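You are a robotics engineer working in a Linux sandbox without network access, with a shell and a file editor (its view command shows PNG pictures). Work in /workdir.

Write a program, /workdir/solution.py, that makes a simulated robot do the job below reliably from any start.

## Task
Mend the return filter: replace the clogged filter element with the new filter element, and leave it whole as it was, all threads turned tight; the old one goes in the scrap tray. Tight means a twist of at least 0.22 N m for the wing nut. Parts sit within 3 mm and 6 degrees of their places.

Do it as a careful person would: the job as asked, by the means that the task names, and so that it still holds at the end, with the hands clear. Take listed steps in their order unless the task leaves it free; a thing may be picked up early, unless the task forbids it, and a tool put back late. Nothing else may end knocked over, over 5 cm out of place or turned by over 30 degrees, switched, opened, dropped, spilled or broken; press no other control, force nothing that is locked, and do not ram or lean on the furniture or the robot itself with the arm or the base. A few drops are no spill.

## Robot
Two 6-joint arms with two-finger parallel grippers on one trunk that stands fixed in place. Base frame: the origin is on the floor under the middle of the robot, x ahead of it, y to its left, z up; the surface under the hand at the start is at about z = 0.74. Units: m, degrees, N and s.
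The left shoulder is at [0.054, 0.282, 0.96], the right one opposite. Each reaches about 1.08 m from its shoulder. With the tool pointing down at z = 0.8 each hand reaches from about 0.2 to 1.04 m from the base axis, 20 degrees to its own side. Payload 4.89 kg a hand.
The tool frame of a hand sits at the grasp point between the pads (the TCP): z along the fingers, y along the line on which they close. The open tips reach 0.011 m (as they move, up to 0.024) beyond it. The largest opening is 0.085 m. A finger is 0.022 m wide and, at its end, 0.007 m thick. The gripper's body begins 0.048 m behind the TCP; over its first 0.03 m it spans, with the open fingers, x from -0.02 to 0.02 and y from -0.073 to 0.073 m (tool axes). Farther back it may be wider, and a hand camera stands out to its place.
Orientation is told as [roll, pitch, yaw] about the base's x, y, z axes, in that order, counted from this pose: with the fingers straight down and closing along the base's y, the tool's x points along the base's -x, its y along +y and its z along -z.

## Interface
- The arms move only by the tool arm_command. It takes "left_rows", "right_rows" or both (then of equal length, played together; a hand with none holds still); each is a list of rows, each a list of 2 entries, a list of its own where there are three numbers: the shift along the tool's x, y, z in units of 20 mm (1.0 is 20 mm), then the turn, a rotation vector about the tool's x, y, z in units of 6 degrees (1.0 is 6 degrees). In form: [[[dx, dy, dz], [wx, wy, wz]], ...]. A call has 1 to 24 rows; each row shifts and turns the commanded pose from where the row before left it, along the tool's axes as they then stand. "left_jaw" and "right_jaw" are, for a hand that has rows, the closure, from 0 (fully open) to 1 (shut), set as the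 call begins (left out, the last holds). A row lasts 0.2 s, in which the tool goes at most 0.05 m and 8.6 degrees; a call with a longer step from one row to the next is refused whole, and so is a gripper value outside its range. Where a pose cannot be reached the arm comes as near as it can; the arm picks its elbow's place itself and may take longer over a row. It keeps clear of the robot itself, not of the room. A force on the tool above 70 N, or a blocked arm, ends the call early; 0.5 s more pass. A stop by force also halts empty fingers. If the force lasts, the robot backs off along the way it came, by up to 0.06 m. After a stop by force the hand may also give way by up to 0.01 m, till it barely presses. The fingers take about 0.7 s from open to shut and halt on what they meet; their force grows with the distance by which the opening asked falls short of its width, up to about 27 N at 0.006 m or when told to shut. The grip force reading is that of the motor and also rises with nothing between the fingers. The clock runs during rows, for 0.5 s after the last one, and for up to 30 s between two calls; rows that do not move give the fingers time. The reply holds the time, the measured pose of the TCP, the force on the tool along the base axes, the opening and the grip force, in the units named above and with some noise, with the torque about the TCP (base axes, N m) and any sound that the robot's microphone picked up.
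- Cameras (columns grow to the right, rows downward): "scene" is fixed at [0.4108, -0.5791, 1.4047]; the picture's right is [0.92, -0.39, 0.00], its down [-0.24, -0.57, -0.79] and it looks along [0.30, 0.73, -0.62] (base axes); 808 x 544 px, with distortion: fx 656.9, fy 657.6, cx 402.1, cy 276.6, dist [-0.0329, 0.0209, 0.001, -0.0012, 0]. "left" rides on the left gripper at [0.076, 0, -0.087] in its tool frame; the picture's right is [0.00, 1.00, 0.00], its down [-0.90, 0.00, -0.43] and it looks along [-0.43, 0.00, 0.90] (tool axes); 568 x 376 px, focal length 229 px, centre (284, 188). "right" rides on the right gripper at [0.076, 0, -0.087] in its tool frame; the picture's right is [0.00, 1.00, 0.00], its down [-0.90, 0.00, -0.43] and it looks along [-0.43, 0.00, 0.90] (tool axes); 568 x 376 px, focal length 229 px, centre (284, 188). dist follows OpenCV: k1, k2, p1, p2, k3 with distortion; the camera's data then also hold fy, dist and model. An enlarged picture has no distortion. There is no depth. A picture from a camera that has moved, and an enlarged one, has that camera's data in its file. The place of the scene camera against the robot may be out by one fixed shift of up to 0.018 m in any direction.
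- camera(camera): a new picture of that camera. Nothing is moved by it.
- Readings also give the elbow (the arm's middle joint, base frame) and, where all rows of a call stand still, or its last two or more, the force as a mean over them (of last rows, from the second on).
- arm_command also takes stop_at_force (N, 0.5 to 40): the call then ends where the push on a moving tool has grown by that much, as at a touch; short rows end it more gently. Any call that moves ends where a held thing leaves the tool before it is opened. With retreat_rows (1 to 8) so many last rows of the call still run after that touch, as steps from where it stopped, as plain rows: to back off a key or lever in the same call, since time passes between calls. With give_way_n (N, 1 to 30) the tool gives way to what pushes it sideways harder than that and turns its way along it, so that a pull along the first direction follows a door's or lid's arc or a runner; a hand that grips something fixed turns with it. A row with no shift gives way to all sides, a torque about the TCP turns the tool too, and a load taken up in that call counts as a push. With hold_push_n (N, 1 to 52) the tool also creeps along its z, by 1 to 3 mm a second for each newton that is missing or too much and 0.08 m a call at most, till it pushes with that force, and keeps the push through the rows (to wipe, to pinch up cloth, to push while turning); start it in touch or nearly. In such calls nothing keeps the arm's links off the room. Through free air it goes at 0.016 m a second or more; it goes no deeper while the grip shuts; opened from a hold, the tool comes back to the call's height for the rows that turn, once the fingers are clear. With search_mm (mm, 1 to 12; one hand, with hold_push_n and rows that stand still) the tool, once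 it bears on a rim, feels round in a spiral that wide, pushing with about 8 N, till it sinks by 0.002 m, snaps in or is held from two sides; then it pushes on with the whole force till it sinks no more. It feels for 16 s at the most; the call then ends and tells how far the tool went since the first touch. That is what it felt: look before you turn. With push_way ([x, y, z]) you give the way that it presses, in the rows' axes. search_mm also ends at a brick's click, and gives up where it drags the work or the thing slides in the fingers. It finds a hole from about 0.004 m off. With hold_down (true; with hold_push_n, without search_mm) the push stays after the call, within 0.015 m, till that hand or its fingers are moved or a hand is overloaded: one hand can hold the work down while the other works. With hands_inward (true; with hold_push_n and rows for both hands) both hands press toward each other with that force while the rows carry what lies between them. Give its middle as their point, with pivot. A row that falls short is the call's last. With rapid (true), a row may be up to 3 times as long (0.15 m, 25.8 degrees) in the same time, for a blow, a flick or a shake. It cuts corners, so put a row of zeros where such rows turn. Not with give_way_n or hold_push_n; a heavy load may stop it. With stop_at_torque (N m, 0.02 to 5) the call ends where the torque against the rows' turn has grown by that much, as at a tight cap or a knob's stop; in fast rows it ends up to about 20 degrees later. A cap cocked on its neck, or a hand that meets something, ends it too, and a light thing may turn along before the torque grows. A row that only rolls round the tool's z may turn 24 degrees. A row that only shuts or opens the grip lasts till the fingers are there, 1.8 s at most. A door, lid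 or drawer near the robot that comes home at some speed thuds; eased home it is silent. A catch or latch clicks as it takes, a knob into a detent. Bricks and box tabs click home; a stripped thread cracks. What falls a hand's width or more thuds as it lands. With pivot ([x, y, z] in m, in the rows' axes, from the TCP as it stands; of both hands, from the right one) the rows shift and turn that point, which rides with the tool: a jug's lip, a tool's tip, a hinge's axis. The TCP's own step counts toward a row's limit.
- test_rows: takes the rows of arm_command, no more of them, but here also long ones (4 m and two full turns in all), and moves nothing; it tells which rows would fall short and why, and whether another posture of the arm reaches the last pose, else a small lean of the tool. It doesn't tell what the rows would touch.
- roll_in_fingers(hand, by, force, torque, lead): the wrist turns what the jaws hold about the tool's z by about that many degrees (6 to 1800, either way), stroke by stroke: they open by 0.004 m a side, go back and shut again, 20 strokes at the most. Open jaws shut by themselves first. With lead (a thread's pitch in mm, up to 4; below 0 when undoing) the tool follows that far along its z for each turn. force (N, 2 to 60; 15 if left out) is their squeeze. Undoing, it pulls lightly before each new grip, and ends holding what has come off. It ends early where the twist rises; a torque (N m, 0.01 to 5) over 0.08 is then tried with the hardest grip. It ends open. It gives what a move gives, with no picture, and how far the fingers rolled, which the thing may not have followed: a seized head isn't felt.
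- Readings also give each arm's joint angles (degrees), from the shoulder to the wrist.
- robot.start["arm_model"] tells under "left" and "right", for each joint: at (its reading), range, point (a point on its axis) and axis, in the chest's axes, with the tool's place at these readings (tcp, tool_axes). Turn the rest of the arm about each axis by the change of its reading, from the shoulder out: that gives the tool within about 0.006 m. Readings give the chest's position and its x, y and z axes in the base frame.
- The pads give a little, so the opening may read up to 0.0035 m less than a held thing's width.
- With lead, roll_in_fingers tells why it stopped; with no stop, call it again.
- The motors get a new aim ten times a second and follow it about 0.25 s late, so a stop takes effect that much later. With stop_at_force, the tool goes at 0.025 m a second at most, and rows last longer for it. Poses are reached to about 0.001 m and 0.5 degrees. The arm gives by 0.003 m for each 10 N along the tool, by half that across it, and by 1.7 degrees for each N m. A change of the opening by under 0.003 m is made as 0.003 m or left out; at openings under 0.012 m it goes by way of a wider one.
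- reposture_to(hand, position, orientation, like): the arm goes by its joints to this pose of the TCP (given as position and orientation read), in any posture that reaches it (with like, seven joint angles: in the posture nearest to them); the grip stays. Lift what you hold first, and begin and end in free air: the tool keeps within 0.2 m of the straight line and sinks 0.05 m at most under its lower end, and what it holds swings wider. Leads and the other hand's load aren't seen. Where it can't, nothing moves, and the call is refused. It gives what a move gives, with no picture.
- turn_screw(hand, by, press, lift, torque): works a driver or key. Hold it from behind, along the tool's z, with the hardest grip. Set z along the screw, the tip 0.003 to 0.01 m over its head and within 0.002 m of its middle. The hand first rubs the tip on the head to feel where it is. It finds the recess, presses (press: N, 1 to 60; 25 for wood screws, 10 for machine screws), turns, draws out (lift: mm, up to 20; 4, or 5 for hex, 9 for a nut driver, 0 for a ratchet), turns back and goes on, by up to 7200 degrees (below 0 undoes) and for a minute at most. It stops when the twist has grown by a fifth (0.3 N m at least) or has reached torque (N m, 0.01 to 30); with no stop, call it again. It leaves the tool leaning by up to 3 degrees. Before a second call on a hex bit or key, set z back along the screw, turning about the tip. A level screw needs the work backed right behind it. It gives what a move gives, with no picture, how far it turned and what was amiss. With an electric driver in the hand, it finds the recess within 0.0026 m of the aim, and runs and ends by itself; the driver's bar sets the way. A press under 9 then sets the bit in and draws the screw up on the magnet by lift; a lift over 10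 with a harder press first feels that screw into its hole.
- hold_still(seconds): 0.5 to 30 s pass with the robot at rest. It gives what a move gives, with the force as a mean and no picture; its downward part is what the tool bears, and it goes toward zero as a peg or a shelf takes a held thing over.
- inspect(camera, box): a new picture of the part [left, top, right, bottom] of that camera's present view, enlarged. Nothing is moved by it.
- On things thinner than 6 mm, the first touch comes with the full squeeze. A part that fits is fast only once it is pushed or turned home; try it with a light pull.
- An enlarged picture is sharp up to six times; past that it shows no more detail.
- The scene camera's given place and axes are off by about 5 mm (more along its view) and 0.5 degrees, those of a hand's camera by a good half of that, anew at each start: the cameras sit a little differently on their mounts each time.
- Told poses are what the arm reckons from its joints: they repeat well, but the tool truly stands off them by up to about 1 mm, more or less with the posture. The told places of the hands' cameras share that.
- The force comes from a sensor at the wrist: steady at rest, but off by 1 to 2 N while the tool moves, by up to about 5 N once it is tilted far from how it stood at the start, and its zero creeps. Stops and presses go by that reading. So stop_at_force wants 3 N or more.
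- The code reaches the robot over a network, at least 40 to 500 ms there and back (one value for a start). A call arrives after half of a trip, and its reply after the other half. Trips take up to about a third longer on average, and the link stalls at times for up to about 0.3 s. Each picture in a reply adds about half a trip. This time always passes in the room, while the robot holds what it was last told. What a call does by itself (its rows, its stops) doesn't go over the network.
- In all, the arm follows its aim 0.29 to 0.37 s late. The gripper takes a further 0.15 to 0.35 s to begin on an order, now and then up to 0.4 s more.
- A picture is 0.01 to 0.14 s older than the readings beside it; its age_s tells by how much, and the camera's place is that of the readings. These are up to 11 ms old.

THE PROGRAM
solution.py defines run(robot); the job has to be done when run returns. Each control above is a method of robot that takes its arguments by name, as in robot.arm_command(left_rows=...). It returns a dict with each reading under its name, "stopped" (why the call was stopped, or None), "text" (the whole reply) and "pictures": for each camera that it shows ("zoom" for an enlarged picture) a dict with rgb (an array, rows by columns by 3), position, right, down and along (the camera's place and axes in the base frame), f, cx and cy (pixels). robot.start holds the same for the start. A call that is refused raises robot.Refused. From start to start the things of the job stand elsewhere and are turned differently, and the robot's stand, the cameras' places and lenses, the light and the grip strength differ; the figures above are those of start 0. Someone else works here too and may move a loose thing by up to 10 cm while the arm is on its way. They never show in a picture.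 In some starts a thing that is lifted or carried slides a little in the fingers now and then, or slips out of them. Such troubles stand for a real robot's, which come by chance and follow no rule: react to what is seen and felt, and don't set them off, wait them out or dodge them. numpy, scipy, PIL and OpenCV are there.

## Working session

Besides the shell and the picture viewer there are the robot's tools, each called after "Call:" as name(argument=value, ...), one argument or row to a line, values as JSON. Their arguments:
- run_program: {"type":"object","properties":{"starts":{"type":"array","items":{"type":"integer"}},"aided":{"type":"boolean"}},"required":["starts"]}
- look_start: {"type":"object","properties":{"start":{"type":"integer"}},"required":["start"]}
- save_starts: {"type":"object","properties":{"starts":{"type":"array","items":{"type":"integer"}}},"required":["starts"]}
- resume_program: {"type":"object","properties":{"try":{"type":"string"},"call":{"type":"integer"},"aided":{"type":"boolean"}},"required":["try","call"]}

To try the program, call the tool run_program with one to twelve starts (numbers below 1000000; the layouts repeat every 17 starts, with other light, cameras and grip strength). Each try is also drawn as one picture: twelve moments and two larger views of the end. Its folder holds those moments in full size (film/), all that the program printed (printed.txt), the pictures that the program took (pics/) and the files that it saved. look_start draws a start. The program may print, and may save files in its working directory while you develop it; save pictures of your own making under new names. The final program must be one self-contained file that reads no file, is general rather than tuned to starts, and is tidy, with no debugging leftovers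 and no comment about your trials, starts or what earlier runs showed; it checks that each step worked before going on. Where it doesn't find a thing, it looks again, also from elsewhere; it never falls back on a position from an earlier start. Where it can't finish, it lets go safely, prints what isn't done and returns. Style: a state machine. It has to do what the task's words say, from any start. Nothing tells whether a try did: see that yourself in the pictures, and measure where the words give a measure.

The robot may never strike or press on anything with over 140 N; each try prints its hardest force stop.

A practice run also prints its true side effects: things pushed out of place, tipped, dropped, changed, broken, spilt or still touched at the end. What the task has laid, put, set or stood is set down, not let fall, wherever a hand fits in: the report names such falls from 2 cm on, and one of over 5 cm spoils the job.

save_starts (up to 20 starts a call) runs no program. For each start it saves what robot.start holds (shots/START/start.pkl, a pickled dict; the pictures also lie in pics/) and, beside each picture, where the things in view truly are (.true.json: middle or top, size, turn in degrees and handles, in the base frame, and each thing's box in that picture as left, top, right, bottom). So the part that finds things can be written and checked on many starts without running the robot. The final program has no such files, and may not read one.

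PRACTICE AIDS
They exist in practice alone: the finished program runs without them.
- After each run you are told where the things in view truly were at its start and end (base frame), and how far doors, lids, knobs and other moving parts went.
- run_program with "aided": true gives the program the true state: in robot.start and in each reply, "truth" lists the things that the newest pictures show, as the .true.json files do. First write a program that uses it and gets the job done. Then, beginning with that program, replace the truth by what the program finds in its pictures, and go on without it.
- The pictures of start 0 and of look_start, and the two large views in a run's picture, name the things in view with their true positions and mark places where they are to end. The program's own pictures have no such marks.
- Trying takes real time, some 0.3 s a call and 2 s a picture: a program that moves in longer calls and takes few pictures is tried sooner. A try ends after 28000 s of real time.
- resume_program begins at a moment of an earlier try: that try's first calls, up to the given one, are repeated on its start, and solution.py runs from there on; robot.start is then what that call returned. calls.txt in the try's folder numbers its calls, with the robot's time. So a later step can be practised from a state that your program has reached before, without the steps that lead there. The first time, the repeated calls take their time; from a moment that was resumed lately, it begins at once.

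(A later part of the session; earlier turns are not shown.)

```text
0.1 -0.3 -0.2] o=[0.1, 0.1, 0.1] F=[0.6, -0.7, -1.7] T=[0.09, 0.07, -0.01] op=0.0444 g=27.8 j6=-1.6 stop=None
      T new filter element [0.869, 0.312, 0.921] yaw 1.0 tilt 0 [0.899, 0.943]
carry t=38.2 p=[0.7348, 0.3004, 0.9496] e=[-0.2  0.4 -0.4] o=[0.1, 0.0, 0.1] F=[0.2, -1.0, -1.5] T=[0.14, 0.02, -0.01] op=0.0444 g=27.3 j6=-1.1 stop=None
      T new filter element [0.735, 0.301, 0.921] yaw 1.0 tilt 0 [0.899, 0.943]
go t=40.6 p=[0.7349, 0.2999, 0.7973] e=[-0.1 -0.1  0.4] o=[0.1, 0.0, 0.1] F=[-0.1, -0.7, -0.9] T=[0.1, -0.01, 0.01] op=0.0444 g=27.1 j6=-1.1 stop=None
touch t=43.1 p=[0.735, 0.2998, 0.7914] e=[-0.  -0.2  0. ] o=[0.1, 0.0, 0.1] F=[0.5, -0.1, 0.2] T=[0.02, 0.04, 0.0] op=0.0444 g=27.8 j6=-1.1 stop=stopped in row 9 (
jaw 0.07 t=44.8 p=[0.735, 0.2998, 0.7914] e=[-0.  -0.2  0. ] o=[0.1, 0.0, 0.1] F=[0.6, -0.2, -0.4] T=[0.04, 0.06, 0.0] op=0.0704 g=0.2 j6=-1.1 stop=None
go t=46.7 p=[0.7346, 0.2998, 0.8398] e=[-0.4 -0.2 -0.2] o=[0.1, 0.0, 0.1] F=[0.4, -0.6, -1.1] T=[0.08, 0.07, -0.01] op=0.0851 g=0.1 j6=-1.0 stop=None
      T new filter element [0.735, 0.301, 0.762] yaw 1.0 tilt 0 [0.74, 0.784]
go t=48.1 p=[0.7348, 0.3011, 0.8398] e=[-0.2  0.1 -0.2] o=[0.1, 0.0, 0.1] F=[0.1, -0.8, -1.0] T=[0.11, 0.02, -0.02] op=0.0851 g=0.0 j6=-1.2 stop=None
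go t=49.3 p=[0.7349, 0.3011, 0.7915] e=[-0.1  0.1  0.6] o=[0.1, 0.0, 0.1] F=[0.2, -0.2, -0.9] T=[0.03, 0.05, 0.0] op=0.0851 g=0.1 j6=-1.2 stop=None
jaw 0 t=51.8 p=[0.7349, 0.3011, 0.7916] e=[-0.1  0.1  0.7] o=[0.2, 0.0, 0.1] F=[0.3, -0.2, -0.8] T=[0.03, 0.05, 0.0] op=0.0444 g=27.6 j6=-1.2 stop=None
lift t=53.8 p=[0.7346, 0.3013, 0.9504] e=[-0.4  0.3  0.4] o=[0.1, 0.0, 0.1] F=[0.4, -0.8, -1.3] T=[0.11, 0.07, 0.0] op=0.0444 g=27.6 j6=-1.1 stop=None
      T new filter element [0.735, 0.302, 0.921] yaw 1.0 tilt 0 [0.899, 0.943]
carry t=55.8 p=[0.7347, 0.3998, 0.95] e=[-0.3 -0.2  0. ] o=[0.1, 0.0, 0.1] F=[0.6, -0.7, -1.1] T=[0.1, 0.07, -0.01] op=0.0444 g=27.8 j6=-9.6 stop=None
      T new filter element [0.735, 0.401, 0.921] yaw 1.0 tilt 0 [0.899, 0.943]
go t=58.2 p=[0.7353, 0.3997, 0.7974] e=[ 0.3 -0.3  0.5] o=[0.2, -0.1, 0.1] F=[-0.3, -0.6, -1.0] T=[0.08, -0.04, -0.01] op=0.0444 g=27.7 j6=-9.6 stop=None
touch t=60.8 p=[0.7353, 0.3998, 0.7916] e=[ 0.3 -0.2  0. ] o=[0.2, 0.0, 0.1] F=[0.3, -0.8, 0.1] T=[0.09, 0.07, 0.0] op=0.0444 g=27.7 j6=-9.6 stop=stopped in row 9 (
jaw 0.07 t=62.3 p=[0.7353, 0.3998, 0.7916] e=[ 0.3 -0.2  0. ] o=[0.2, 0.0, 0.1] F=[0.6, -0.9, -0.7] T=[0.13, 0.1, 0.0] op=0.0704 g=0.1 j6=-9.6 stop=None

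start 16: the program ran to its end; ended at 73 s after 40 calls; force stops 0; side effects: none; picture: runs/010_start16/film.png
truly, at the start (base frame, m): new filter element middle [0.732, 0.038, 0.762], turned -16.0 degrees; filter housing middle [0.835, -0.06, 0.82], turned -90.0 degrees; sealing collar middle [0.835, -0.06, 0.866], turned -90.0 degrees; wing nut middle [0.835, -0.06, 0.879], turned -90.0 degrees; filter scrap top [0.875, -0.285, 0.744], turned -90.0 degrees; filter head middle [0.835, -0.06, 0.814], turned -90.0 degrees
truly, at the end (base frame, m): new filter element middle [0.684, 0.4, 0.762], turned -16.0 degrees; filter housing middle [0.835, -0.06, 0.82], turned -90.0 degrees; sealing collar middle [0.835, -0.06, 0.866], turned -90.0 degrees; wing nut middle [0.835, -0.06, 0.879], turned -90.0 degrees; filter scrap top [0.875, -0.285, 0.744], turned -90.0 degrees
0.5  0.5] o=[0.0, 0.0, 0.0] F=[0.3, 0.0, -0.4] T=[0.0, 0.03, -0.01] op=0.0445 g=31.5 j6=19.6 stop=None
      T new filter element [0.732, 0.038, 0.921] yaw -16.0 tilt 0 [0.899, 0.943]
carry t=46.9 p=[0.6843, 0.3003, 0.951] e=[-0.7  0.3  1. ] o=[0.0, -0.1, 0.0] F=[-0.2, -0.5, 0.2] T=[0.07, -0.05, -0.01] op=0.0445 g=32.0 j6=-1.3 stop=None
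      T new filter element [0.685, 0.3, 0.921] yaw -16.0 tilt 0 [0.899, 0.943]
go t=49.5 p=[0.6846, 0.3002, 0.7976] e=[-0.4  0.2  0.7] o=[0.0, -0.1, 0.0] F=[0.3, 0.1, -0.2] T=[0.01, 0.02, 0.0] op=0.0445 g=31.5 j6=-1.3 stop=None
touch t=52.2 p=[0.685, 0.3002, 0.7914] e=[0.  0.2 0. ] o=[0.0, -0.1, 0.0] F=[0.0, -0.5, 0.6] T=[0.05, -0.02, -0.02] op=0.0445 g=31.7 j6=-1.3 stop=stopped in row 9 (
jaw 0.07 t=53.7 p=[0.6851, 0.3002, 0.7915] e=[0.1 0.2 0.1] o=[0.0, -0.1, 0.0] F=[-0.1, -0.6, 0.5] T=[0.06, -0.03, -0.01] op=0.0704 g=0.1 j6=-1.3 stop=None
go t=55.6 p=[0.6847, 0.3001, 0.8398] e=[-0.3  0.1 -0.2] o=[0.0, 0.0, 0.0] F=[0.4, 0.0, 0.3] T=[-0.01, 0.04, -0.02] op=0.0851 g=0.1 j6=-1.3 stop=None
      T new filter element [0.686, 0.3, 0.762] yaw -16.0 tilt 0 [0.74, 0.784]
go t=57.3 p=[0.6859, 0.3006, 0.8397] e=[-0.1  0.6 -0.3] o=[0.0, 0.0, 0.0] F=[0.1, -0.1, 0.3] T=[-0.01, -0.02, -0.01] op=0.0851 g=0.0 j6=-1.3 stop=None
go t=58.6 p=[0.6861, 0.3003, 0.7912] e=[0.1 0.3 0.3] o=[0.0, 0.0, 0.0] F=[0.3, -0.1, 1.2] T=[0.0, 0.03, 0.01] op=0.0851 g=0.0 j6=-1.3 stop=None
jaw 0 t=61.1 p=[0.6861, 0.3004, 0.7913] e=[0.1 0.4 0.4] o=[0.0, -0.1, 0.0] F=[-0.1, -0.3, 0.9] T=[0.05, -0.01, 0.01] op=0.0445 g=31.8 j6=-1.3 stop=None
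lift t=63.2 p=[0.6853, 0.3003, 0.9503] e=[-0.7  0.3  0.3] o=[0.0, 0.0, 0.0] F=[0.9, 0.4, 0.1] T=[-0.05, 0.11, -0.03] op=0.0445 g=31.6 j6=-1.3 stop=None
      T new filter element [0.685, 0.3, 0.921] yaw -16.0 tilt 0 [0.899, 0.943]
carry t=65.5 p=[0.6844, 0.3999, 0.9506] e=[-0.6 -0.1  0.6] o=[0.0, -0.1, 0.0] F=[0.1, -0.2, 0.3] T=[0.04, -0.01, 0.0] op=0.0445 g=31.8 j6=-10.6 stop=None
      T new filter element [0.684, 0.399, 0.921] yaw -16.0 tilt 0 [0.899, 0.943]
go t=68.1 p=[0.6846, 0.4002, 0.7971] e=[-0.4  0.2  0.2] o=[0.0, -0.1, 0.0] F=[-0.4, 0.7, 0.0] T=[-0.12, -0.06, 0.0] op=0.0445 g=32.0 j6=-10.6 stop=None
touch t=70.6 p=[0.6848, 0.4002, 0.7911] e=[-0.2  0.2  0. ] o=[0.0, -0.1, 0.0] F=[0.5, 0.0, 1.7] T=[0.01, 0.03, 0.0] op=0.0445 g=32.0 j6=-10.6 stop=stopped in row 8 (
jaw 0.07 t=72.3 p=[0.6848, 0.4002, 0.7911] e=[-0.2  0.2  0. ] o=[0.0, -0.1, 0.0] F=[0.6, -0.2, 0.7] T=[0.01, 0.07, 0.0] op=0.0704 g=0.0 j6=-10.6 stop=None
```

```bash
cd /workdir; for d in runs/01[0-9]_* runs/02[0-9]_*; do echo $d; grep -A1 -E "^lift|^carry|^touch" $d/printed.txt | grep -vE "^--|^jaw" | sed -e 's/stop=None//' -e 's/ t=[^ ]*//' -e 's/ j6=[^ ]*//' -e 's/ [eoFT]=\[[^]]*\]//g' -e 's/new filter element//' -e 's/ yaw [^ ]*//' -e 's/ g=.*//' | tr -s ' ' | tr '\n' '|' | sed 's/touch/\n  touch/g' ; echo; done
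```

```text
runs/010_start1
lift p=[0.7062, 0.2237, 0.9498] op=0.0445| T [0.707, 0.222, 0.921] tilt 0 [0.899, 0.943]|carry p=[0.6847, 0.301, 0.9497] op=0.0445| T [0.685, 0.3, 0.921] tilt 0 [0.899, 0.943]|
  touch p=[0.6851, 0.301, 0.7908] op=0.0445|lift p=[0.6857, 0.3008, 0.95] op=0.0445| T [0.686, 0.3, 0.921] tilt 0 [0.899, 0.943]|carry p=[0.6845, 0.4008, 0.9498] op=0.0445| T [0.685, 0.4, 0.921] tilt 0 [0.899, 0.943]|
  touch p=[0.685, 0.4008, 0.7912] op=0.0445|
runs/010_start10
lift p=[0.8029, 0.2011, 0.9501] op=0.0445| T [0.803, 0.202, 0.921] tilt 0 [0.899, 0.943]|carry p=[0.5843, 0.3006, 0.9492] op=0.0445| T [0.584, 0.301, 0.92] tilt 0 [0.898, 0.942]|
  touch p=[0.5843, 0.3004, 0.7914] op=0.0445|lift p=[0.5831, 0.3013, 0.9501] op=0.0445| T [0.584, 0.302, 0.921] tilt 0 [0.899, 0.943]|carry p=[0.5845, 0.4006, 0.9499] op=0.0445| T [0.585, 0.401, 0.921] tilt 0 [0.899, 0.943]|
  touch p=[0.585, 0.4006, 0.7909] op=0.0445|
runs/010_start11
lift p=[0.9165, 0.3088, 0.9493] op=0.0444| T [0.916, 0.309, 0.921] tilt 0 [0.899, 0.943]|carry p=[0.6851, 0.3007, 0.9497] op=0.0444| T [0.685, 0.301, 0.921] tilt 0 [0.899, 0.943]|
  touch p=[0.685, 0.3003, 0.7908] op=0.0444|lift p=[0.6843, 0.3013, 0.9497] op=0.0444| T [0.684, 0.302, 0.921] tilt 0 [0.899, 0.943]|carry p=[0.6852, 0.4002, 0.95] op=0.0444| T [0.685, 0.401, 0.921] tilt 0 [0.899, 0.943]|
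  touch p=[0.6855, 0.4003, 0.7908] op=0.0444|
runs/010_start13
lift p=[0.677, 0.1483, 0.9501] op=0.0444| T [0.677, 0.148, 0.921] tilt 0 [0.899, 0.943]|carry p=[0.635, 0.2994, 0.9499] op=0.0444| T [0.635, 0.299, 0.921] tilt 0 [0.899, 0.943]|
  touch p=[0.6348, 0.2988, 0.7916] op=0.0444|lift p=[0.6342, 0.2988, 0.9495] op=0.0444| T [0.635, 0.299, 0.912] tilt 0 [0.89, 0.934]|carry p=[0.6351, 0.3992, 0.9496] op=0.0444| T [0.636, 0.399, 0.912] tilt 0 [0.89, 0.934]|
  touch p=[0.6354, 0.3996, 0.7989] op=0.0444|
runs/010_start14
lift p=[0.7756, 0.2228, 0.9495] op=0.0444| T [0.775, 0.222, 0.921] tilt 0 [0.899, 0.943]|carry p=[0.6853, 0.3007, 0.9498] op=0.0444| T [0.685, 0.3, 0.921] tilt 0 [0.899, 0.943]|
  touch p=[0.6853, 0.3002, 0.7912] op=0.0444|lift p=[0.6852, 0.2999, 0.9501] op=0.0444| T [0.684, 0.3, 0.912] tilt 2 [0.889, 0.935]|carry p=[0.6853, 0.4005, 0.9497] op=0.0444| T [0.685, 0.401, 0.911] tilt 2 [0.888, 0.934]|
  touch p=[0.6864, 0.4011, 0.7996] op=0.0444|
runs/010_start15
lift p=[0.8691, 0.3107, 0.9498] op=0.0444| T [0.869, 0.312, 0.921] tilt 0 [0.899, 0.943]|carry p=[0.7348, 0.3004, 0.9496] op=0.0444| T [0.735, 0.301, 0.921] tilt 0 [0.899, 0.943]|
  touch p=[0.735, 0.2998, 0.7914] op=0.0444|lift p=[0.7346, 0.3013, 0.9504] op=0.0444| T [0.735, 0.302, 0.921] tilt 0 [0.899, 0.943]|carry p=[0.7347, 0.3998, 0.95] op=0.0444| T [0.735, 0.401, 0.921] tilt 0 [0.899, 0.943]|
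  touch p=[0.7353, 0.3998, 0.7916] op=0.0444|
runs/010_start16
lift p=[0.7313, 0.0385, 0.9505] op=0.0445| T [0.732, 0.038, 0.921] tilt 0 [0.899, 0.943]|carry p=[0.6843, 0.3003, 0.951] op=0.0445| T [0.685, 0.3, 0.921] tilt 0 [0.899, 0.943]|
  touch p=[0.685, 0.3002, 0.7914] op=0.0445|lift p=[0.6853, 0.3003, 0.9503] op=0.0445| T [0.685, 0.3, 0.921] tilt 0 [0.899, 0.943]|carry p=[0.6844, 0.3999, 0.9506] op=0.0445| T [0.684, 0.399, 0.921] tilt 0 [0.899, 0.943]|
  touch p=[0.6848, 0.4002, 0.7911] op=0.0445|
runs/010_start3
lift p=[0.8024, 0.3063, 0.9498] op=0.0444| T [0.802, 0.306, 0.921] tilt 0 [0.899, 0.943]|carry p=[0.6859, 0.3006, 0.9494] op=0.0444| T [0.685, 0.301, 0.921] tilt 0 [0.899, 0.943]|
  touch p=[0.6859, 0.3002, 0.7911] op=0.0444|lift p=[0.6852, 0.3005, 0.9498] op=0.0444| T [0.685, 0.301, 0.921] tilt 0 [0.899, 0.943]|carry p=[0.6856, 0.4001, 0.9493] op=0.0444| T [0.685, 0.401, 0.92] tilt 0 [0.898, 0.942]|
  touch p=[0.6858, 0.4004, 0.7912] op=0.0444|
runs/010_start5
lift p=[0.6456, 0.0442, 0.9493] op=0.0444| T [0.646, 0.044, 0.92] tilt 0 [0.898, 0.943]|carry p=[0.5848, 0.2998, 0.9499] op=0.0444| T [0.585, 0.3, 0.921] tilt 0 [0.899, 0.943]|
  touch p=[0.5848, 0.3, 0.7908] op=0.0444|lift p=[0.5841, 0.2998, 0.9499] op=0.0444| T [0.585, 0.3, 0.921] tilt 0 [0.899, 0.943]|carry p=[0.5842, 0.4002, 0.9505] op=0.0444| T [0.585, 0.401, 0.921] tilt 0 [0.899, 0.943]|
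  touch p=[0.5849, 0.3998, 0.7912] op=0.0444|
runs/010_start6
lift p=[0.6699, 0.3447, 0.9498] op=0.0444| T [0.669, 0.345, 0.921] tilt 0 [0.899, 0.943]|carry p=[0.5349, 0.2998, 0.9492] op=0.0444| T [0.534, 0.3, 0.92] tilt 0 [0.898, 0.942]|
  touch p=[0.535, 0.2998, 0.7909] op=0.0444|lift p=[0.5335, 0.3004, 0.9501] op=0.0444| T [0.534, 0.3, 0.921] tilt 0 [0.899, 0.943]|carry p=[0.5351, 0.4003, 0.9498] op=0.0444| T [0.535, 0.4, 0.92] tilt 0 [0.898, 0.942]|
  touch p=[0.5351, 0.3999, 0.7915] op=0.0444|
runs/010_start8
lift p=[0.8679, 0.2336, 0.9501] op=0.0444| T [0.867, 0.233, 0.921] tilt 0 [0.899, 0.943]|carry p=[0.6854, 0.2999, 0.95] op=0.0444| T [0.685, 0.3, 0.921] tilt 0 [0.899, 0.943]|
  touch p=[0.6855, 0.2998, 0.7909] op=0.0444|lift p=[0.6849, 0.3, 0.9501] op=0.0444| T [0.685, 0.3, 0.921] tilt 0 [0.899, 0.943]|carry p=[0.6857, 0.4004, 0.9498] op=0.0444| T [0.686, 0.4, 0.921] tilt 0 [0.899, 0.943]|
  touch p=[0.6853, 0.3999, 0.791] op=0.0444|
runs/010_start9
lift p=[0.7857, 0.2871, 0.9493] op=0.0445| T [0.786, 0.287, 0.92] tilt 0 [0.898, 0.942]|carry p=[0.6343, 0.3, 0.9494] op=0.0445| T [0.635, 0.3, 0.921] tilt 0 [0.899, 0.943]|
  touch p=[0.6342, 0.3003, 0.7911] op=0.0445|lift p=[0.6338, 0.3001, 0.9496] op=0.0445| T [0.635, 0.3, 0.921] tilt 0 [0.899, 0.943]|carry p=[0.6338, 0.4001, 0.9497] op=0.0445| T [0.634, 0.4, 0.921] tilt 0 [0.899, 0.943]|
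  touch p=[0.6343, 0.4001, 0.7909] op=0.0445|
runs/02[0-9]_*
grep: runs/02[0-9]_*/printed.txt: No such file or directory
```

```bash
cd /workdir; ls; ls dev runs; cat dev/lib0.py; cat dev/e8.py; cat dev/mont.py
```

```text
dev
pics
runs
shots
solution.py
start0
dev:
e1.py
e2.py
e3.py
e4.py
e5.py
e6.py
e7.py
e8.py
lib0.py
mont.py

runs:
002_start0
003_start0
004_start0
005_start0
006_start0
007_start0
008_start0
009_start0
010_start1
010_start10
010_start11
010_start13
010_start14
010_start15
010_start16
010_start3
010_start5
010_start6
010_start8
010_start9
import numpy as np, math, pickle
from scipy.spatial.transform import Rotation as Rot
np.set_printoptions(precision=4, suppress=True, linewidth=200)
R0 = np.diag([-1., 1., -1.])
def Rrpy(o): return Rot.from_euler('xyz', o, degrees=True).as_matrix() @ R0
class Arm:
    def __init__(s, robot, side):
        s.robot, s.side = robot, side
        s.r = robot.start
        s.cp = s.p.copy(); s.cR = s.R.copy()
    @property
    def p(s): return np.array(s.r[s.side+'_position'])
    @property
    def o(s): return np.array(s.r[s.side+'_orientation'])
    @property
    def R(s): return Rrpy(s.o)
    def log(s, tag=''):
        r = s.r; h = s.side
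        print(f"{tag} t={r['clock']:.1f} p={r[h+'_position']} e={np.round((s.p-s.cp)*1000,1)} o={r[h+'_orientation']} F={r[h+'_ft_force']} T={r[h+'_ft_torque']} op={r[h+'_opening']} g={r[h+'_grasp_force']} j6={r[h+'_joint angles'][-1]} stop={str(r['stopped'])[:18]}")
        extra = [l for l in r['text'].split('\n') if not l.startswith(('left_','right_','clock','chest','left joints','right joints'))]
        extra = [e for e in extra if 'changed by as much' not in e]
        if extra: print('    ', extra)
    def cmd(s, rows, jaw=None, tag='', **k):
        a = {s.side+'_rows': [[list(map(float,x[0])), list(map(float,x[1]))] for x in rows]}
        if jaw is not None: a[s.side+'_jaw'] = float(jaw)
        s.r = s.robot.arm_command(**a, **k)
        p0 = s.cp.copy()
        for d, w in rows:
            s.cp = s.cp + s.cR @ np.array(d)*0.02
            s.cR = s.cR @ Rot.from_rotvec(np.radians(np.array(w)*6.)).as_matrix()
        if s.r['stopped'] or 'hold_push_n' in k:
            u = s.cp - p0
            if np.linalg.norm(u) > 1e-4 and 'hold_push_n' not in k:
                u /= np.linalg.norm(u); s.cp = p0 + u*((s.p-p0)@u)
            else:
                s.cp = s.p.copy()
            if any(np.any(np.array(w)!=0) for d,w in rows) and np.degrees(np.linalg.norm(Rot.from_matrix(s.cR.T@s.R).as_rotvec()))>1: s.cR = s.R.copy()
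        s.log(tag)
        return s.r
    def rows_to(s, p, rpy, step=0.03, turn=8.0):
        p0, Ra = s.cp, s.cR
        Rb = Rrpy(rpy)
        rv = Rot.from_matrix(Ra.T @ Rb).as_rotvec()
        d = np.array(p) - p0
        n = max(1, math.ceil(np.linalg.norm(d)/step), math.ceil(np.degrees(np.linalg.norm(rv))/turn))
        rows = []
        for i in range(n):
            Ri = Ra @ Rot.from_rotvec(rv*i/n).as_matrix()
            rows.append([Ri.T @ d / n / 0.02, np.degrees(rv)/n/6])
        return rows
    def go(s, p, yaw=0, step=0.03, jaw=None, tag='go', rpy=None, **k):
        rows = s.rows_to(p, rpy if rpy is not None else [0,0,yaw], step)
        while rows:
            s.cmd(rows[:24], jaw, tag, **k); rows = rows[24:]
            if s.r['stopped']: break
        return s.r
    def jaw(s, width, n=1):
        return s.cmd([[[0,0,0],[0,0,0]]]*n, jaw=min(1,max(0,1-width/0.085)), tag=f'jaw {width}')
    def still(s, t=0.5):
        s.r = s.robot.hold_still(seconds=t); s.log('still'); return s.r
    def pic(s, cam=None):
        r = s.robot.camera(camera=cam or s.side); truth(r); return r
    def zoom(s, box, cam=None):
        r = s.robot.inspect(camera=cam or s.side, box=box); return r
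def truth(r):
    for t in r.get('truth', []):
        if t['name'] not in ('filter scrap',):
            print('      T', t['name'], t.get('centre'), t['size'], 'yaw', t['yaw'], 'tilt', t.get('tilt'), t.get('foot_top_z'))
Z=[0,0,0]
def tip(w): return 0.011 + math.sqrt(0.0575**2-(w/2-0.0055)**2)-0.044
def proj(cam, P):
    d = np.array(P)-cam['position']; z = d@cam['along']
    return np.array([cam['cx']+cam['f']*(d@cam['right'])/z, cam['cy']+cam['f']*(d@cam['down'])/z])
def handcam(A):
    c0 = A.robot.start['pictures'].get(A.side)
    pos = A.p + A.R@np.array([0.076,0,-0.087])
    return dict(position=pos, right=A.R@[0,1,0], down=A.R@np.array([-0.9023,0,-0.4312]), along=A.R@np.array([-0.4312,0,0.9023]), f=229.3, cx=284, cy=188)
def zoom_at(A, P, half=50):
    u,v = proj(handcam(A), P)
    r = A.zoom([int(u-half), int(v-half*0.66), int(u+half), int(v+half*0.66)])
    return r
def setdown(A, xy, ztcp, yaw, openw):
    A.go([*xy, ztcp+0.006], yaw)
    A.go([*xy, ztcp-0.004], yaw, step=0.001, stop_at_force=3, tag='touch')
    A.jaw(openw)
import json
def T(r, *names):
    for t in r.get('truth', []):
        if any(n in t['name'] for n in names): print('      T', t['name'], t.get('centre'), 'yaw', t['yaw'], 'tilt', t.get('tilt'), t.get('foot_top_z'))
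def get(r, n):
    for t in r['truth']:
        if n in t['name']: return np.array(t['centre'])
def mount(A):
    p = A.robot.start['pictures'][A.side]; s = A.robot.start
    R = Rrpy(s[A.side+'_orientation']); o = np.array(s[A.side+'_position'])
    return R.T@(p['position']-o), R.T@np.array([p['right'],p['down'],p['along']]).T
def handcam(A):
    t, M = mount(A); W = A.R@M
    return dict(position=A.p+A.R@t, right=W[:,0], down=W[:,1], along=W[:,2], f=229.3, cx=284, cy=188)
def run(robot):
    L, R = Arm(robot, 'left'), Arm(robot, 'right')
    print('mount', mount(L), mount(R))
    c = get(robot.start, 'housing')[:2]; e = get(robot.start, 'new')[:2]
    L.go([0.72,0.22,1.10]); L.pic(); R.r = L.r
    R.go([0.72,-0.22,1.10]); R.pic()
    dl, dr = np.hypot(c[0]-.06, c[1]-.42), np.hypot(c[0]-.06, c[1]+.42)
    A, B = (L, R) if dl < dr else (R, L)
    B.go([0.55, 0.38 if B is L else -0.38, 1.1])
    back = np.array([0.06, 0.42 if A is L else -0.42]) - c; back /= np.linalg.norm(back)
    A.go([*(c+0.05*back), 1.0], 0); zoom_at(A, [*c, 0.87], 45)
    for yaw in (0, 90, -90):
        A.go([*c, 0.93], yaw); zoom_at(A, [*c, 0.87], 60)
    A.go([*c, 0.93], 0)
    if A is R:
        R.go([0.55,-0.38,1.1]); A = L
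    A.go([*e, 0.93], 0)
    for k in range(2):
        A.go([*e, 0.84], 0, jaw=0)
        r = zoom_at(A, [*e, 0.784], 60); T(r, 'new')
        if get(r,'new') is not None: e = get(r,'new')[:2]
        A.go([*e, 0.84], 0)
        A.go([*e, 0.769+tip(0.045)], 0)
        A.jaw(0)
        A.go([*e, 0.95], 0, tag='lift'); T(zoom_at(A, [*e, 0.94], 70), 'new')
        e = np.array([c[0]-0.15, 0.3+0.1*k])
        A.go([*e, 0.95], 0, tag='carry'); T(zoom_at(A, [*e, 0.94], 70), 'new')
        setdown(A, e, 0.769+tip(0.045), 0, 0.07)
import sys
from PIL import Image, ImageDraw
def mont(files, out, cols=2, w=None):
    ims = [Image.open(f).convert('RGB') for f in files]
    if w: ims = [im.resize((w, int(im.height*w/im.width)), Image.LANCZOS) for im in ims]
    W = max(i.width for i in ims); H = max(i.height for i in ims)
    M = Image.new('RGB', (W*cols, H*((len(ims)+cols-1)//cols)))
    for k,(im,f) in enumerate(zip(ims,files)):
        ImageDraw.Draw(im).text((3,3), '/'.join(f.split('/')[-3::2]), fill=(255,0,255))
        M.paste(im, ((k%cols)*W, (k//cols)*H))
    M.save(out)
if __name__ == '__main__':
    mont(sys.argv[3:], '/tmp/m.png', int(sys.argv[1]), int(sys.argv[2]) or None)
```

```bash
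cd /workdir; cat runs/010_start1/printed.txt; ls runs/010_start1/pics; cat runs/010_start1/pics/$(ls runs/010_start1/pics | grep zoom | grep json | head -1)
```

```text
mount (array([ 0.0762,  0.0006, -0.0865]), array([[-0.0014, -0.9027, -0.4304],
       [ 1.    , -0.0012, -0.0008],
       [ 0.0002, -0.4304,  0.9027]])) (array([ 0.0766,  0.0001, -0.0865]), array([[-0.0018, -0.9026, -0.4307],
       [ 1.    , -0.001 , -0.0019],
       [ 0.0013, -0.4307,  0.9026]]))
go t=2.5 p=[0.7198, 0.22, 1.0996] e=[-0.2 -0.  -0.4] o=[0.1, 0.1, 0.1] F=[0.4, 0.1, 0.0] T=[-0.02, 0.1, 0.01] op=0.0851 g=0.1 j6=5.8 stop=None
      T new filter element [0.707, 0.223, 0.762] [0.045, 0.045, 0.044] yaw -97.0 tilt 0 [0.74, 0.784]
      T filter housing [0.835, 0.09, 0.82] [0.059, 0.059, 0.085] yaw -90.0 tilt 0 [0.778, 0.863]
      T sealing collar [0.835, 0.09, 0.866] [0.023, 0.023, 0.007] yaw -90.0 tilt 0 [0.863, 0.87]
      T wing nut [0.835, 0.09, 0.879] [0.042, 0.017, 0.019] yaw -90.0 tilt 0 [0.87, 0.889]
      T filter head [0.835, 0.09, 0.814] [0.122, 0.072, 0.133] yaw -90.0 tilt 0 [0.748, 0.881]
go t=5.1 p=[0.7195, -0.2196, 1.0997] e=[-0.5  0.4 -0.3] o=[-0.1, 0.2, -0.1] F=[-0.3, 0.1, 0.3] T=[-0.01, -0.04, 0.0] op=0.0851 g=0.1 j6=5.8 stop=None
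      T new filter element [0.707, 0.223, 0.762] [0.045, 0.045, 0.044] yaw -97.0 tilt 0 [0.74, 0.784]
      T filter housing [0.835, 0.09, 0.82] [0.059, 0.059, 0.085] yaw -90.0 tilt 0 [0.778, 0.863]
      T sealing collar [0.835, 0.09, 0.866] [0.023, 0.023, 0.007] yaw -90.0 tilt 0 [0.863, 0.87]
      T wing nut [0.835, 0.09, 0.879] [0.042, 0.017, 0.019] yaw -90.0 tilt 0 [0.87, 0.889]
      T filter head [0.835, 0.09, 0.814] [0.122, 0.072, 0.133] yaw -90.0 tilt 0 [0.748, 0.881]
      T scrap tray [0.875, -0.135, 0.757] [0.13, 0.11, 0.035] yaw -90.0 tilt 0 [0.74, 0.775]
go t=8.4 p=[0.5498, -0.3795, 1.0999] e=[-0.2  0.5 -0.1] o=[0.0, 0.0, -0.1] F=[0.1, 0.5, 0.8] T=[-0.06, 0.02, 0.0] op=0.0851 g=0.1 j6=-11.0 stop=None
go t=10.6 p=[0.7888, 0.1095, 0.9995] e=[-0.2 -0.1 -0.5] o=[0.1, 0.1, 0.1] F=[0.0, 0.2, 0.3] T=[-0.01, 0.0, 0.02] op=0.0851 g=0.1 j6=13.5 stop=None
go t=12.8 p=[0.835, 0.0902, 0.9296] e=[-0.   0.2 -0.4] o=[0.1, 0.1, 0.1] F=[0.6, 0.1, 0.3] T=[-0.01, 0.09, 0.01] op=0.0851 g=0.1 j6=14.0 stop=None
go t=16.8 p=[0.8349, 0.0905, 0.9297] e=[-0.1  0.5 -0.3] o=[0.1, -0.1, 90.1] F=[0.4, 0.2, 0.1] T=[0.0, 0.06, 0.02] op=0.0851 g=0.0 j6=104.0 stop=None
go t=22.9 p=[0.8349, 0.0906, 0.9301] e=[-0.1  0.6  0.1] o=[-0.2, -0.1, -90.1] F=[0.7, 0.2, 0.3] T=[0.0, 0.1, 0.0] op=0.0851 g=0.1 j6=-76.3 stop=None
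go t=26.8 p=[0.8349, 0.0908, 0.9299] e=[-0.1  0.8 -0.1] o=[0.0, -0.1, 0.1] F=[0.2, 0.0, 0.0] T=[0.02, 0.03, 0.0] op=0.0851 g=0.1 j6=14.0 stop=None
go t=29.2 p=[0.7064, 0.2238, 0.9296] e=[-0.6  0.8 -0.4] o=[-0.1, -0.2, 0.0] F=[-0.1, -0.3, 0.5] T=[0.08, 0.0, 0.01] op=0.0851 g=0.1 j6=5.5 stop=None
go t=30.9 p=[0.7073, 0.2235, 0.8398] e=[ 0.3  0.5 -0.2] o=[0.0, -0.1, 0.0] F=[0.3, 0.3, 0.2] T=[-0.01, 0.04, 0.02] op=0.0851 g=0.0 j6=5.5 stop=None
      T new filter element [0.707, 0.223, 0.762] yaw -97.0 tilt 0 [0.74, 0.784]
go t=32.6 p=[0.707, 0.2235, 0.8397] e=[ 0.   0.5 -0.3] o=[0.0, -0.1, 0.0] F=[0.4, -0.3, 0.1] T=[0.07, 0.05, 0.01] op=0.0851 g=0.1 j6=5.5 stop=None
go t=34.0 p=[0.7068, 0.2236, 0.791] e=[-0.2  0.6  0.1] o=[0.0, -0.1, 0.0] F=[0.4, 0.4, -0.2] T=[-0.03, 0.06, 0.01] op=0.0851 g=0.0 j6=5.5 stop=None
jaw 0 t=36.7 p=[0.7067, 0.2236, 0.791] e=[-0.3  0.6  0.1] o=[0.0, -0.1, 0.0] F=[0.6, -0.3, -0.1] T=[0.07, 0.1, 0.02] op=0.0445 g=28.0 j6=5.5 stop=None
lift t=38.9 p=[0.7062, 0.2237, 0.9498] e=[-0.8  0.7 -0.2] o=[0.0, 0.0, 0.0] F=[0.3, 0.2, -0.3] T=[0.0, 0.04, -0.01] op=0.0445 g=28.3 j6=5.5 stop=None
      T new filter element [0.707, 0.222, 0.921] yaw -97.0 tilt 0 [0.899, 0.943]
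carry t=41.1 p=[0.6847, 0.301, 0.9497] e=[-0.3  1.  -0.3] o=[0.0, -0.1, 0.0] F=[-0.1, -0.5, -0.4] T=[0.09, -0.01, -0.01] op=0.0445 g=28.7 j6=-1.3 stop=None
      T new filter element [0.685, 0.3, 0.921] yaw -97.0 tilt 0 [0.899, 0.943]
go t=43.8 p=[0.6853, 0.3011, 0.7965] e=[ 0.3  1.1 -0.4] o=[0.0, -0.1, 0.0] F=[0.4, 0.3, -0.3] T=[-0.02, 0.04, 0.03] op=0.0445 g=28.5 j6=-1.3 stop=None
touch t=46.7 p=[0.6851, 0.301, 0.7908] e=[0.1 1.  0. ] o=[0.0, -0.1, 0.0] F=[0.0, -0.1, 0.3] T=[0.06, -0.02, 0.0] op=0.0445 g=28.8 j6=-1.3 stop=stopped in row 10 
jaw 0.07 t=48.5 p=[0.6851, 0.301, 0.7909] e=[0.1 1.  0.1] o=[0.0, -0.1, 0.0] F=[0.0, -0.3, 0.2] T=[0.07, 0.0, 0.0] op=0.0703 g=0.0 j6=-1.3 stop=None
go t=49.9 p=[0.6852, 0.3011, 0.8401] e=[0.2 1.1 0.1] o=[0.0, -0.1, 0.0] F=[0.0, -0.2, -0.4] T=[0.04, 0.01, 0.0] op=0.0851 g=0.1 j6=-1.3 stop=None
      T new filter element [0.686, 0.3, 0.762] yaw -97.0 tilt 0 [0.74, 0.784]
go t=51.7 p=[0.6859, 0.3003, 0.8401] e=[-0.1  0.3  0.1] o=[0.0, -0.1, 0.0] F=[-0.1, -0.3, 0.0] T=[0.06, -0.01, 0.0] op=0.0851 g=0.0 j6=-1.3 stop=None
go t=53.1 p=[0.6859, 0.3005, 0.7912] e=[-0.1  0.5  0.3] o=[0.0, -0.1, 0.0] F=[0.2, 0.0, 0.6] T=[0.02, 0.03, 0.02] op=0.0851 g=0.1 j6=-1.3 stop=None
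jaw 0 t=55.8 p=[0.6858, 0.3006, 0.7911] e=[-0.2  0.6  0.2] o=[0.0, -0.1, 0.0] F=[-0.2, -0.2, 0.6] T=[0.06, -0.03, 0.02] op=0.0445 g=28.4 j6=-1.3 stop=None
lift t=58.0 p=[0.6857, 0.3008, 0.95] e=[-0.3  0.8  0. ] o=[0.0, -0.1, 0.1] F=[0.1, 0.2, -0.7] T=[0.0, 0.01, -0.02] op=0.0445 g=28.6 j6=-1.3 stop=None
      T new filter element [0.686, 0.3, 0.921] yaw -97.0 tilt 0 [0.899, 0.943]
carry t=60.4 p=[0.6845, 0.4008, 0.9498] e=[-0.5  0.8 -0.2] o=[0.0, -0.1, 0.0] F=[0.6, -0.3, -0.1] T=[0.07, 0.1, 0.0] op=0.0445 g=28.2 j6=-10.6 stop=None
      T new filter element [0.685, 0.4, 0.921] yaw -97.0 tilt 0 [0.899, 0.943]
go t=63.2 p=[0.685, 0.401, 0.7973] e=[0.  1.  0.4] o=[0.0, -0.1, 0.0] F=[0.0, -0.1, 0.0] T=[0.04, 0.01, 0.03] op=0.0445 g=28.6 j6=-10.6 stop=None
touch t=66.1 p=[0.685, 0.4008, 0.7912] e=[0.  0.8 0. ] o=[0.0, -0.1, 0.0] F=[0.0, 0.0, 0.7] T=[0.04, 0.0, 0.02] op=0.0445 g=28.9 j6=-10.6 stop=stopped in row 10 
jaw 0.07 t=67.7 p=[0.685, 0.4008, 0.7912] e=[0.  0.8 0. ] o=[0.0, -0.1, 0.0] F=[0.7, 0.3, -0.1] T=[-0.02, 0.1, 0.02] op=0.0703 g=0.1 j6=-10.6 stop=None
000_left.json
000_left.png
000_right.json
000_right.png
000_scene.json
000_scene.png
002_left.json
002_left.png
005_right.json
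005_right.png
009_zoom.json
009_zoom.png
011_zoom.json
011_zoom.png
014_zoom.json
014_zoom.png
017_zoom.json
017_zoom.png
022_zoom.json
022_zoom.png
028_zoom.json
028_zoom.png
030_zoom.json
030_zoom.png
037_zoom.json
037_zoom.png
043_zoom.json
043_zoom.png
045_zoom.json
045_zoom.png
{"position": [0.7122, 0.1099, 1.0862], "right": [-0.0, 1.0, 0.0002], "down": [0.9025, -0.0001, 0.4308], "along": [0.4308, 0.0001, -0.9025], "f": 1437.2, "cx": 403.1, "cy": 87.7, "age_s": 0.031}
```

```bash
cd /workdir; python3 dev/mont.py 3 0 runs/010_start1/pics/{002_left,005_right,009_zoom,011_zoom,014_zoom,017_zoom,022_zoom,028_zoom,030_zoom}.png
```

```text
(no output)
```

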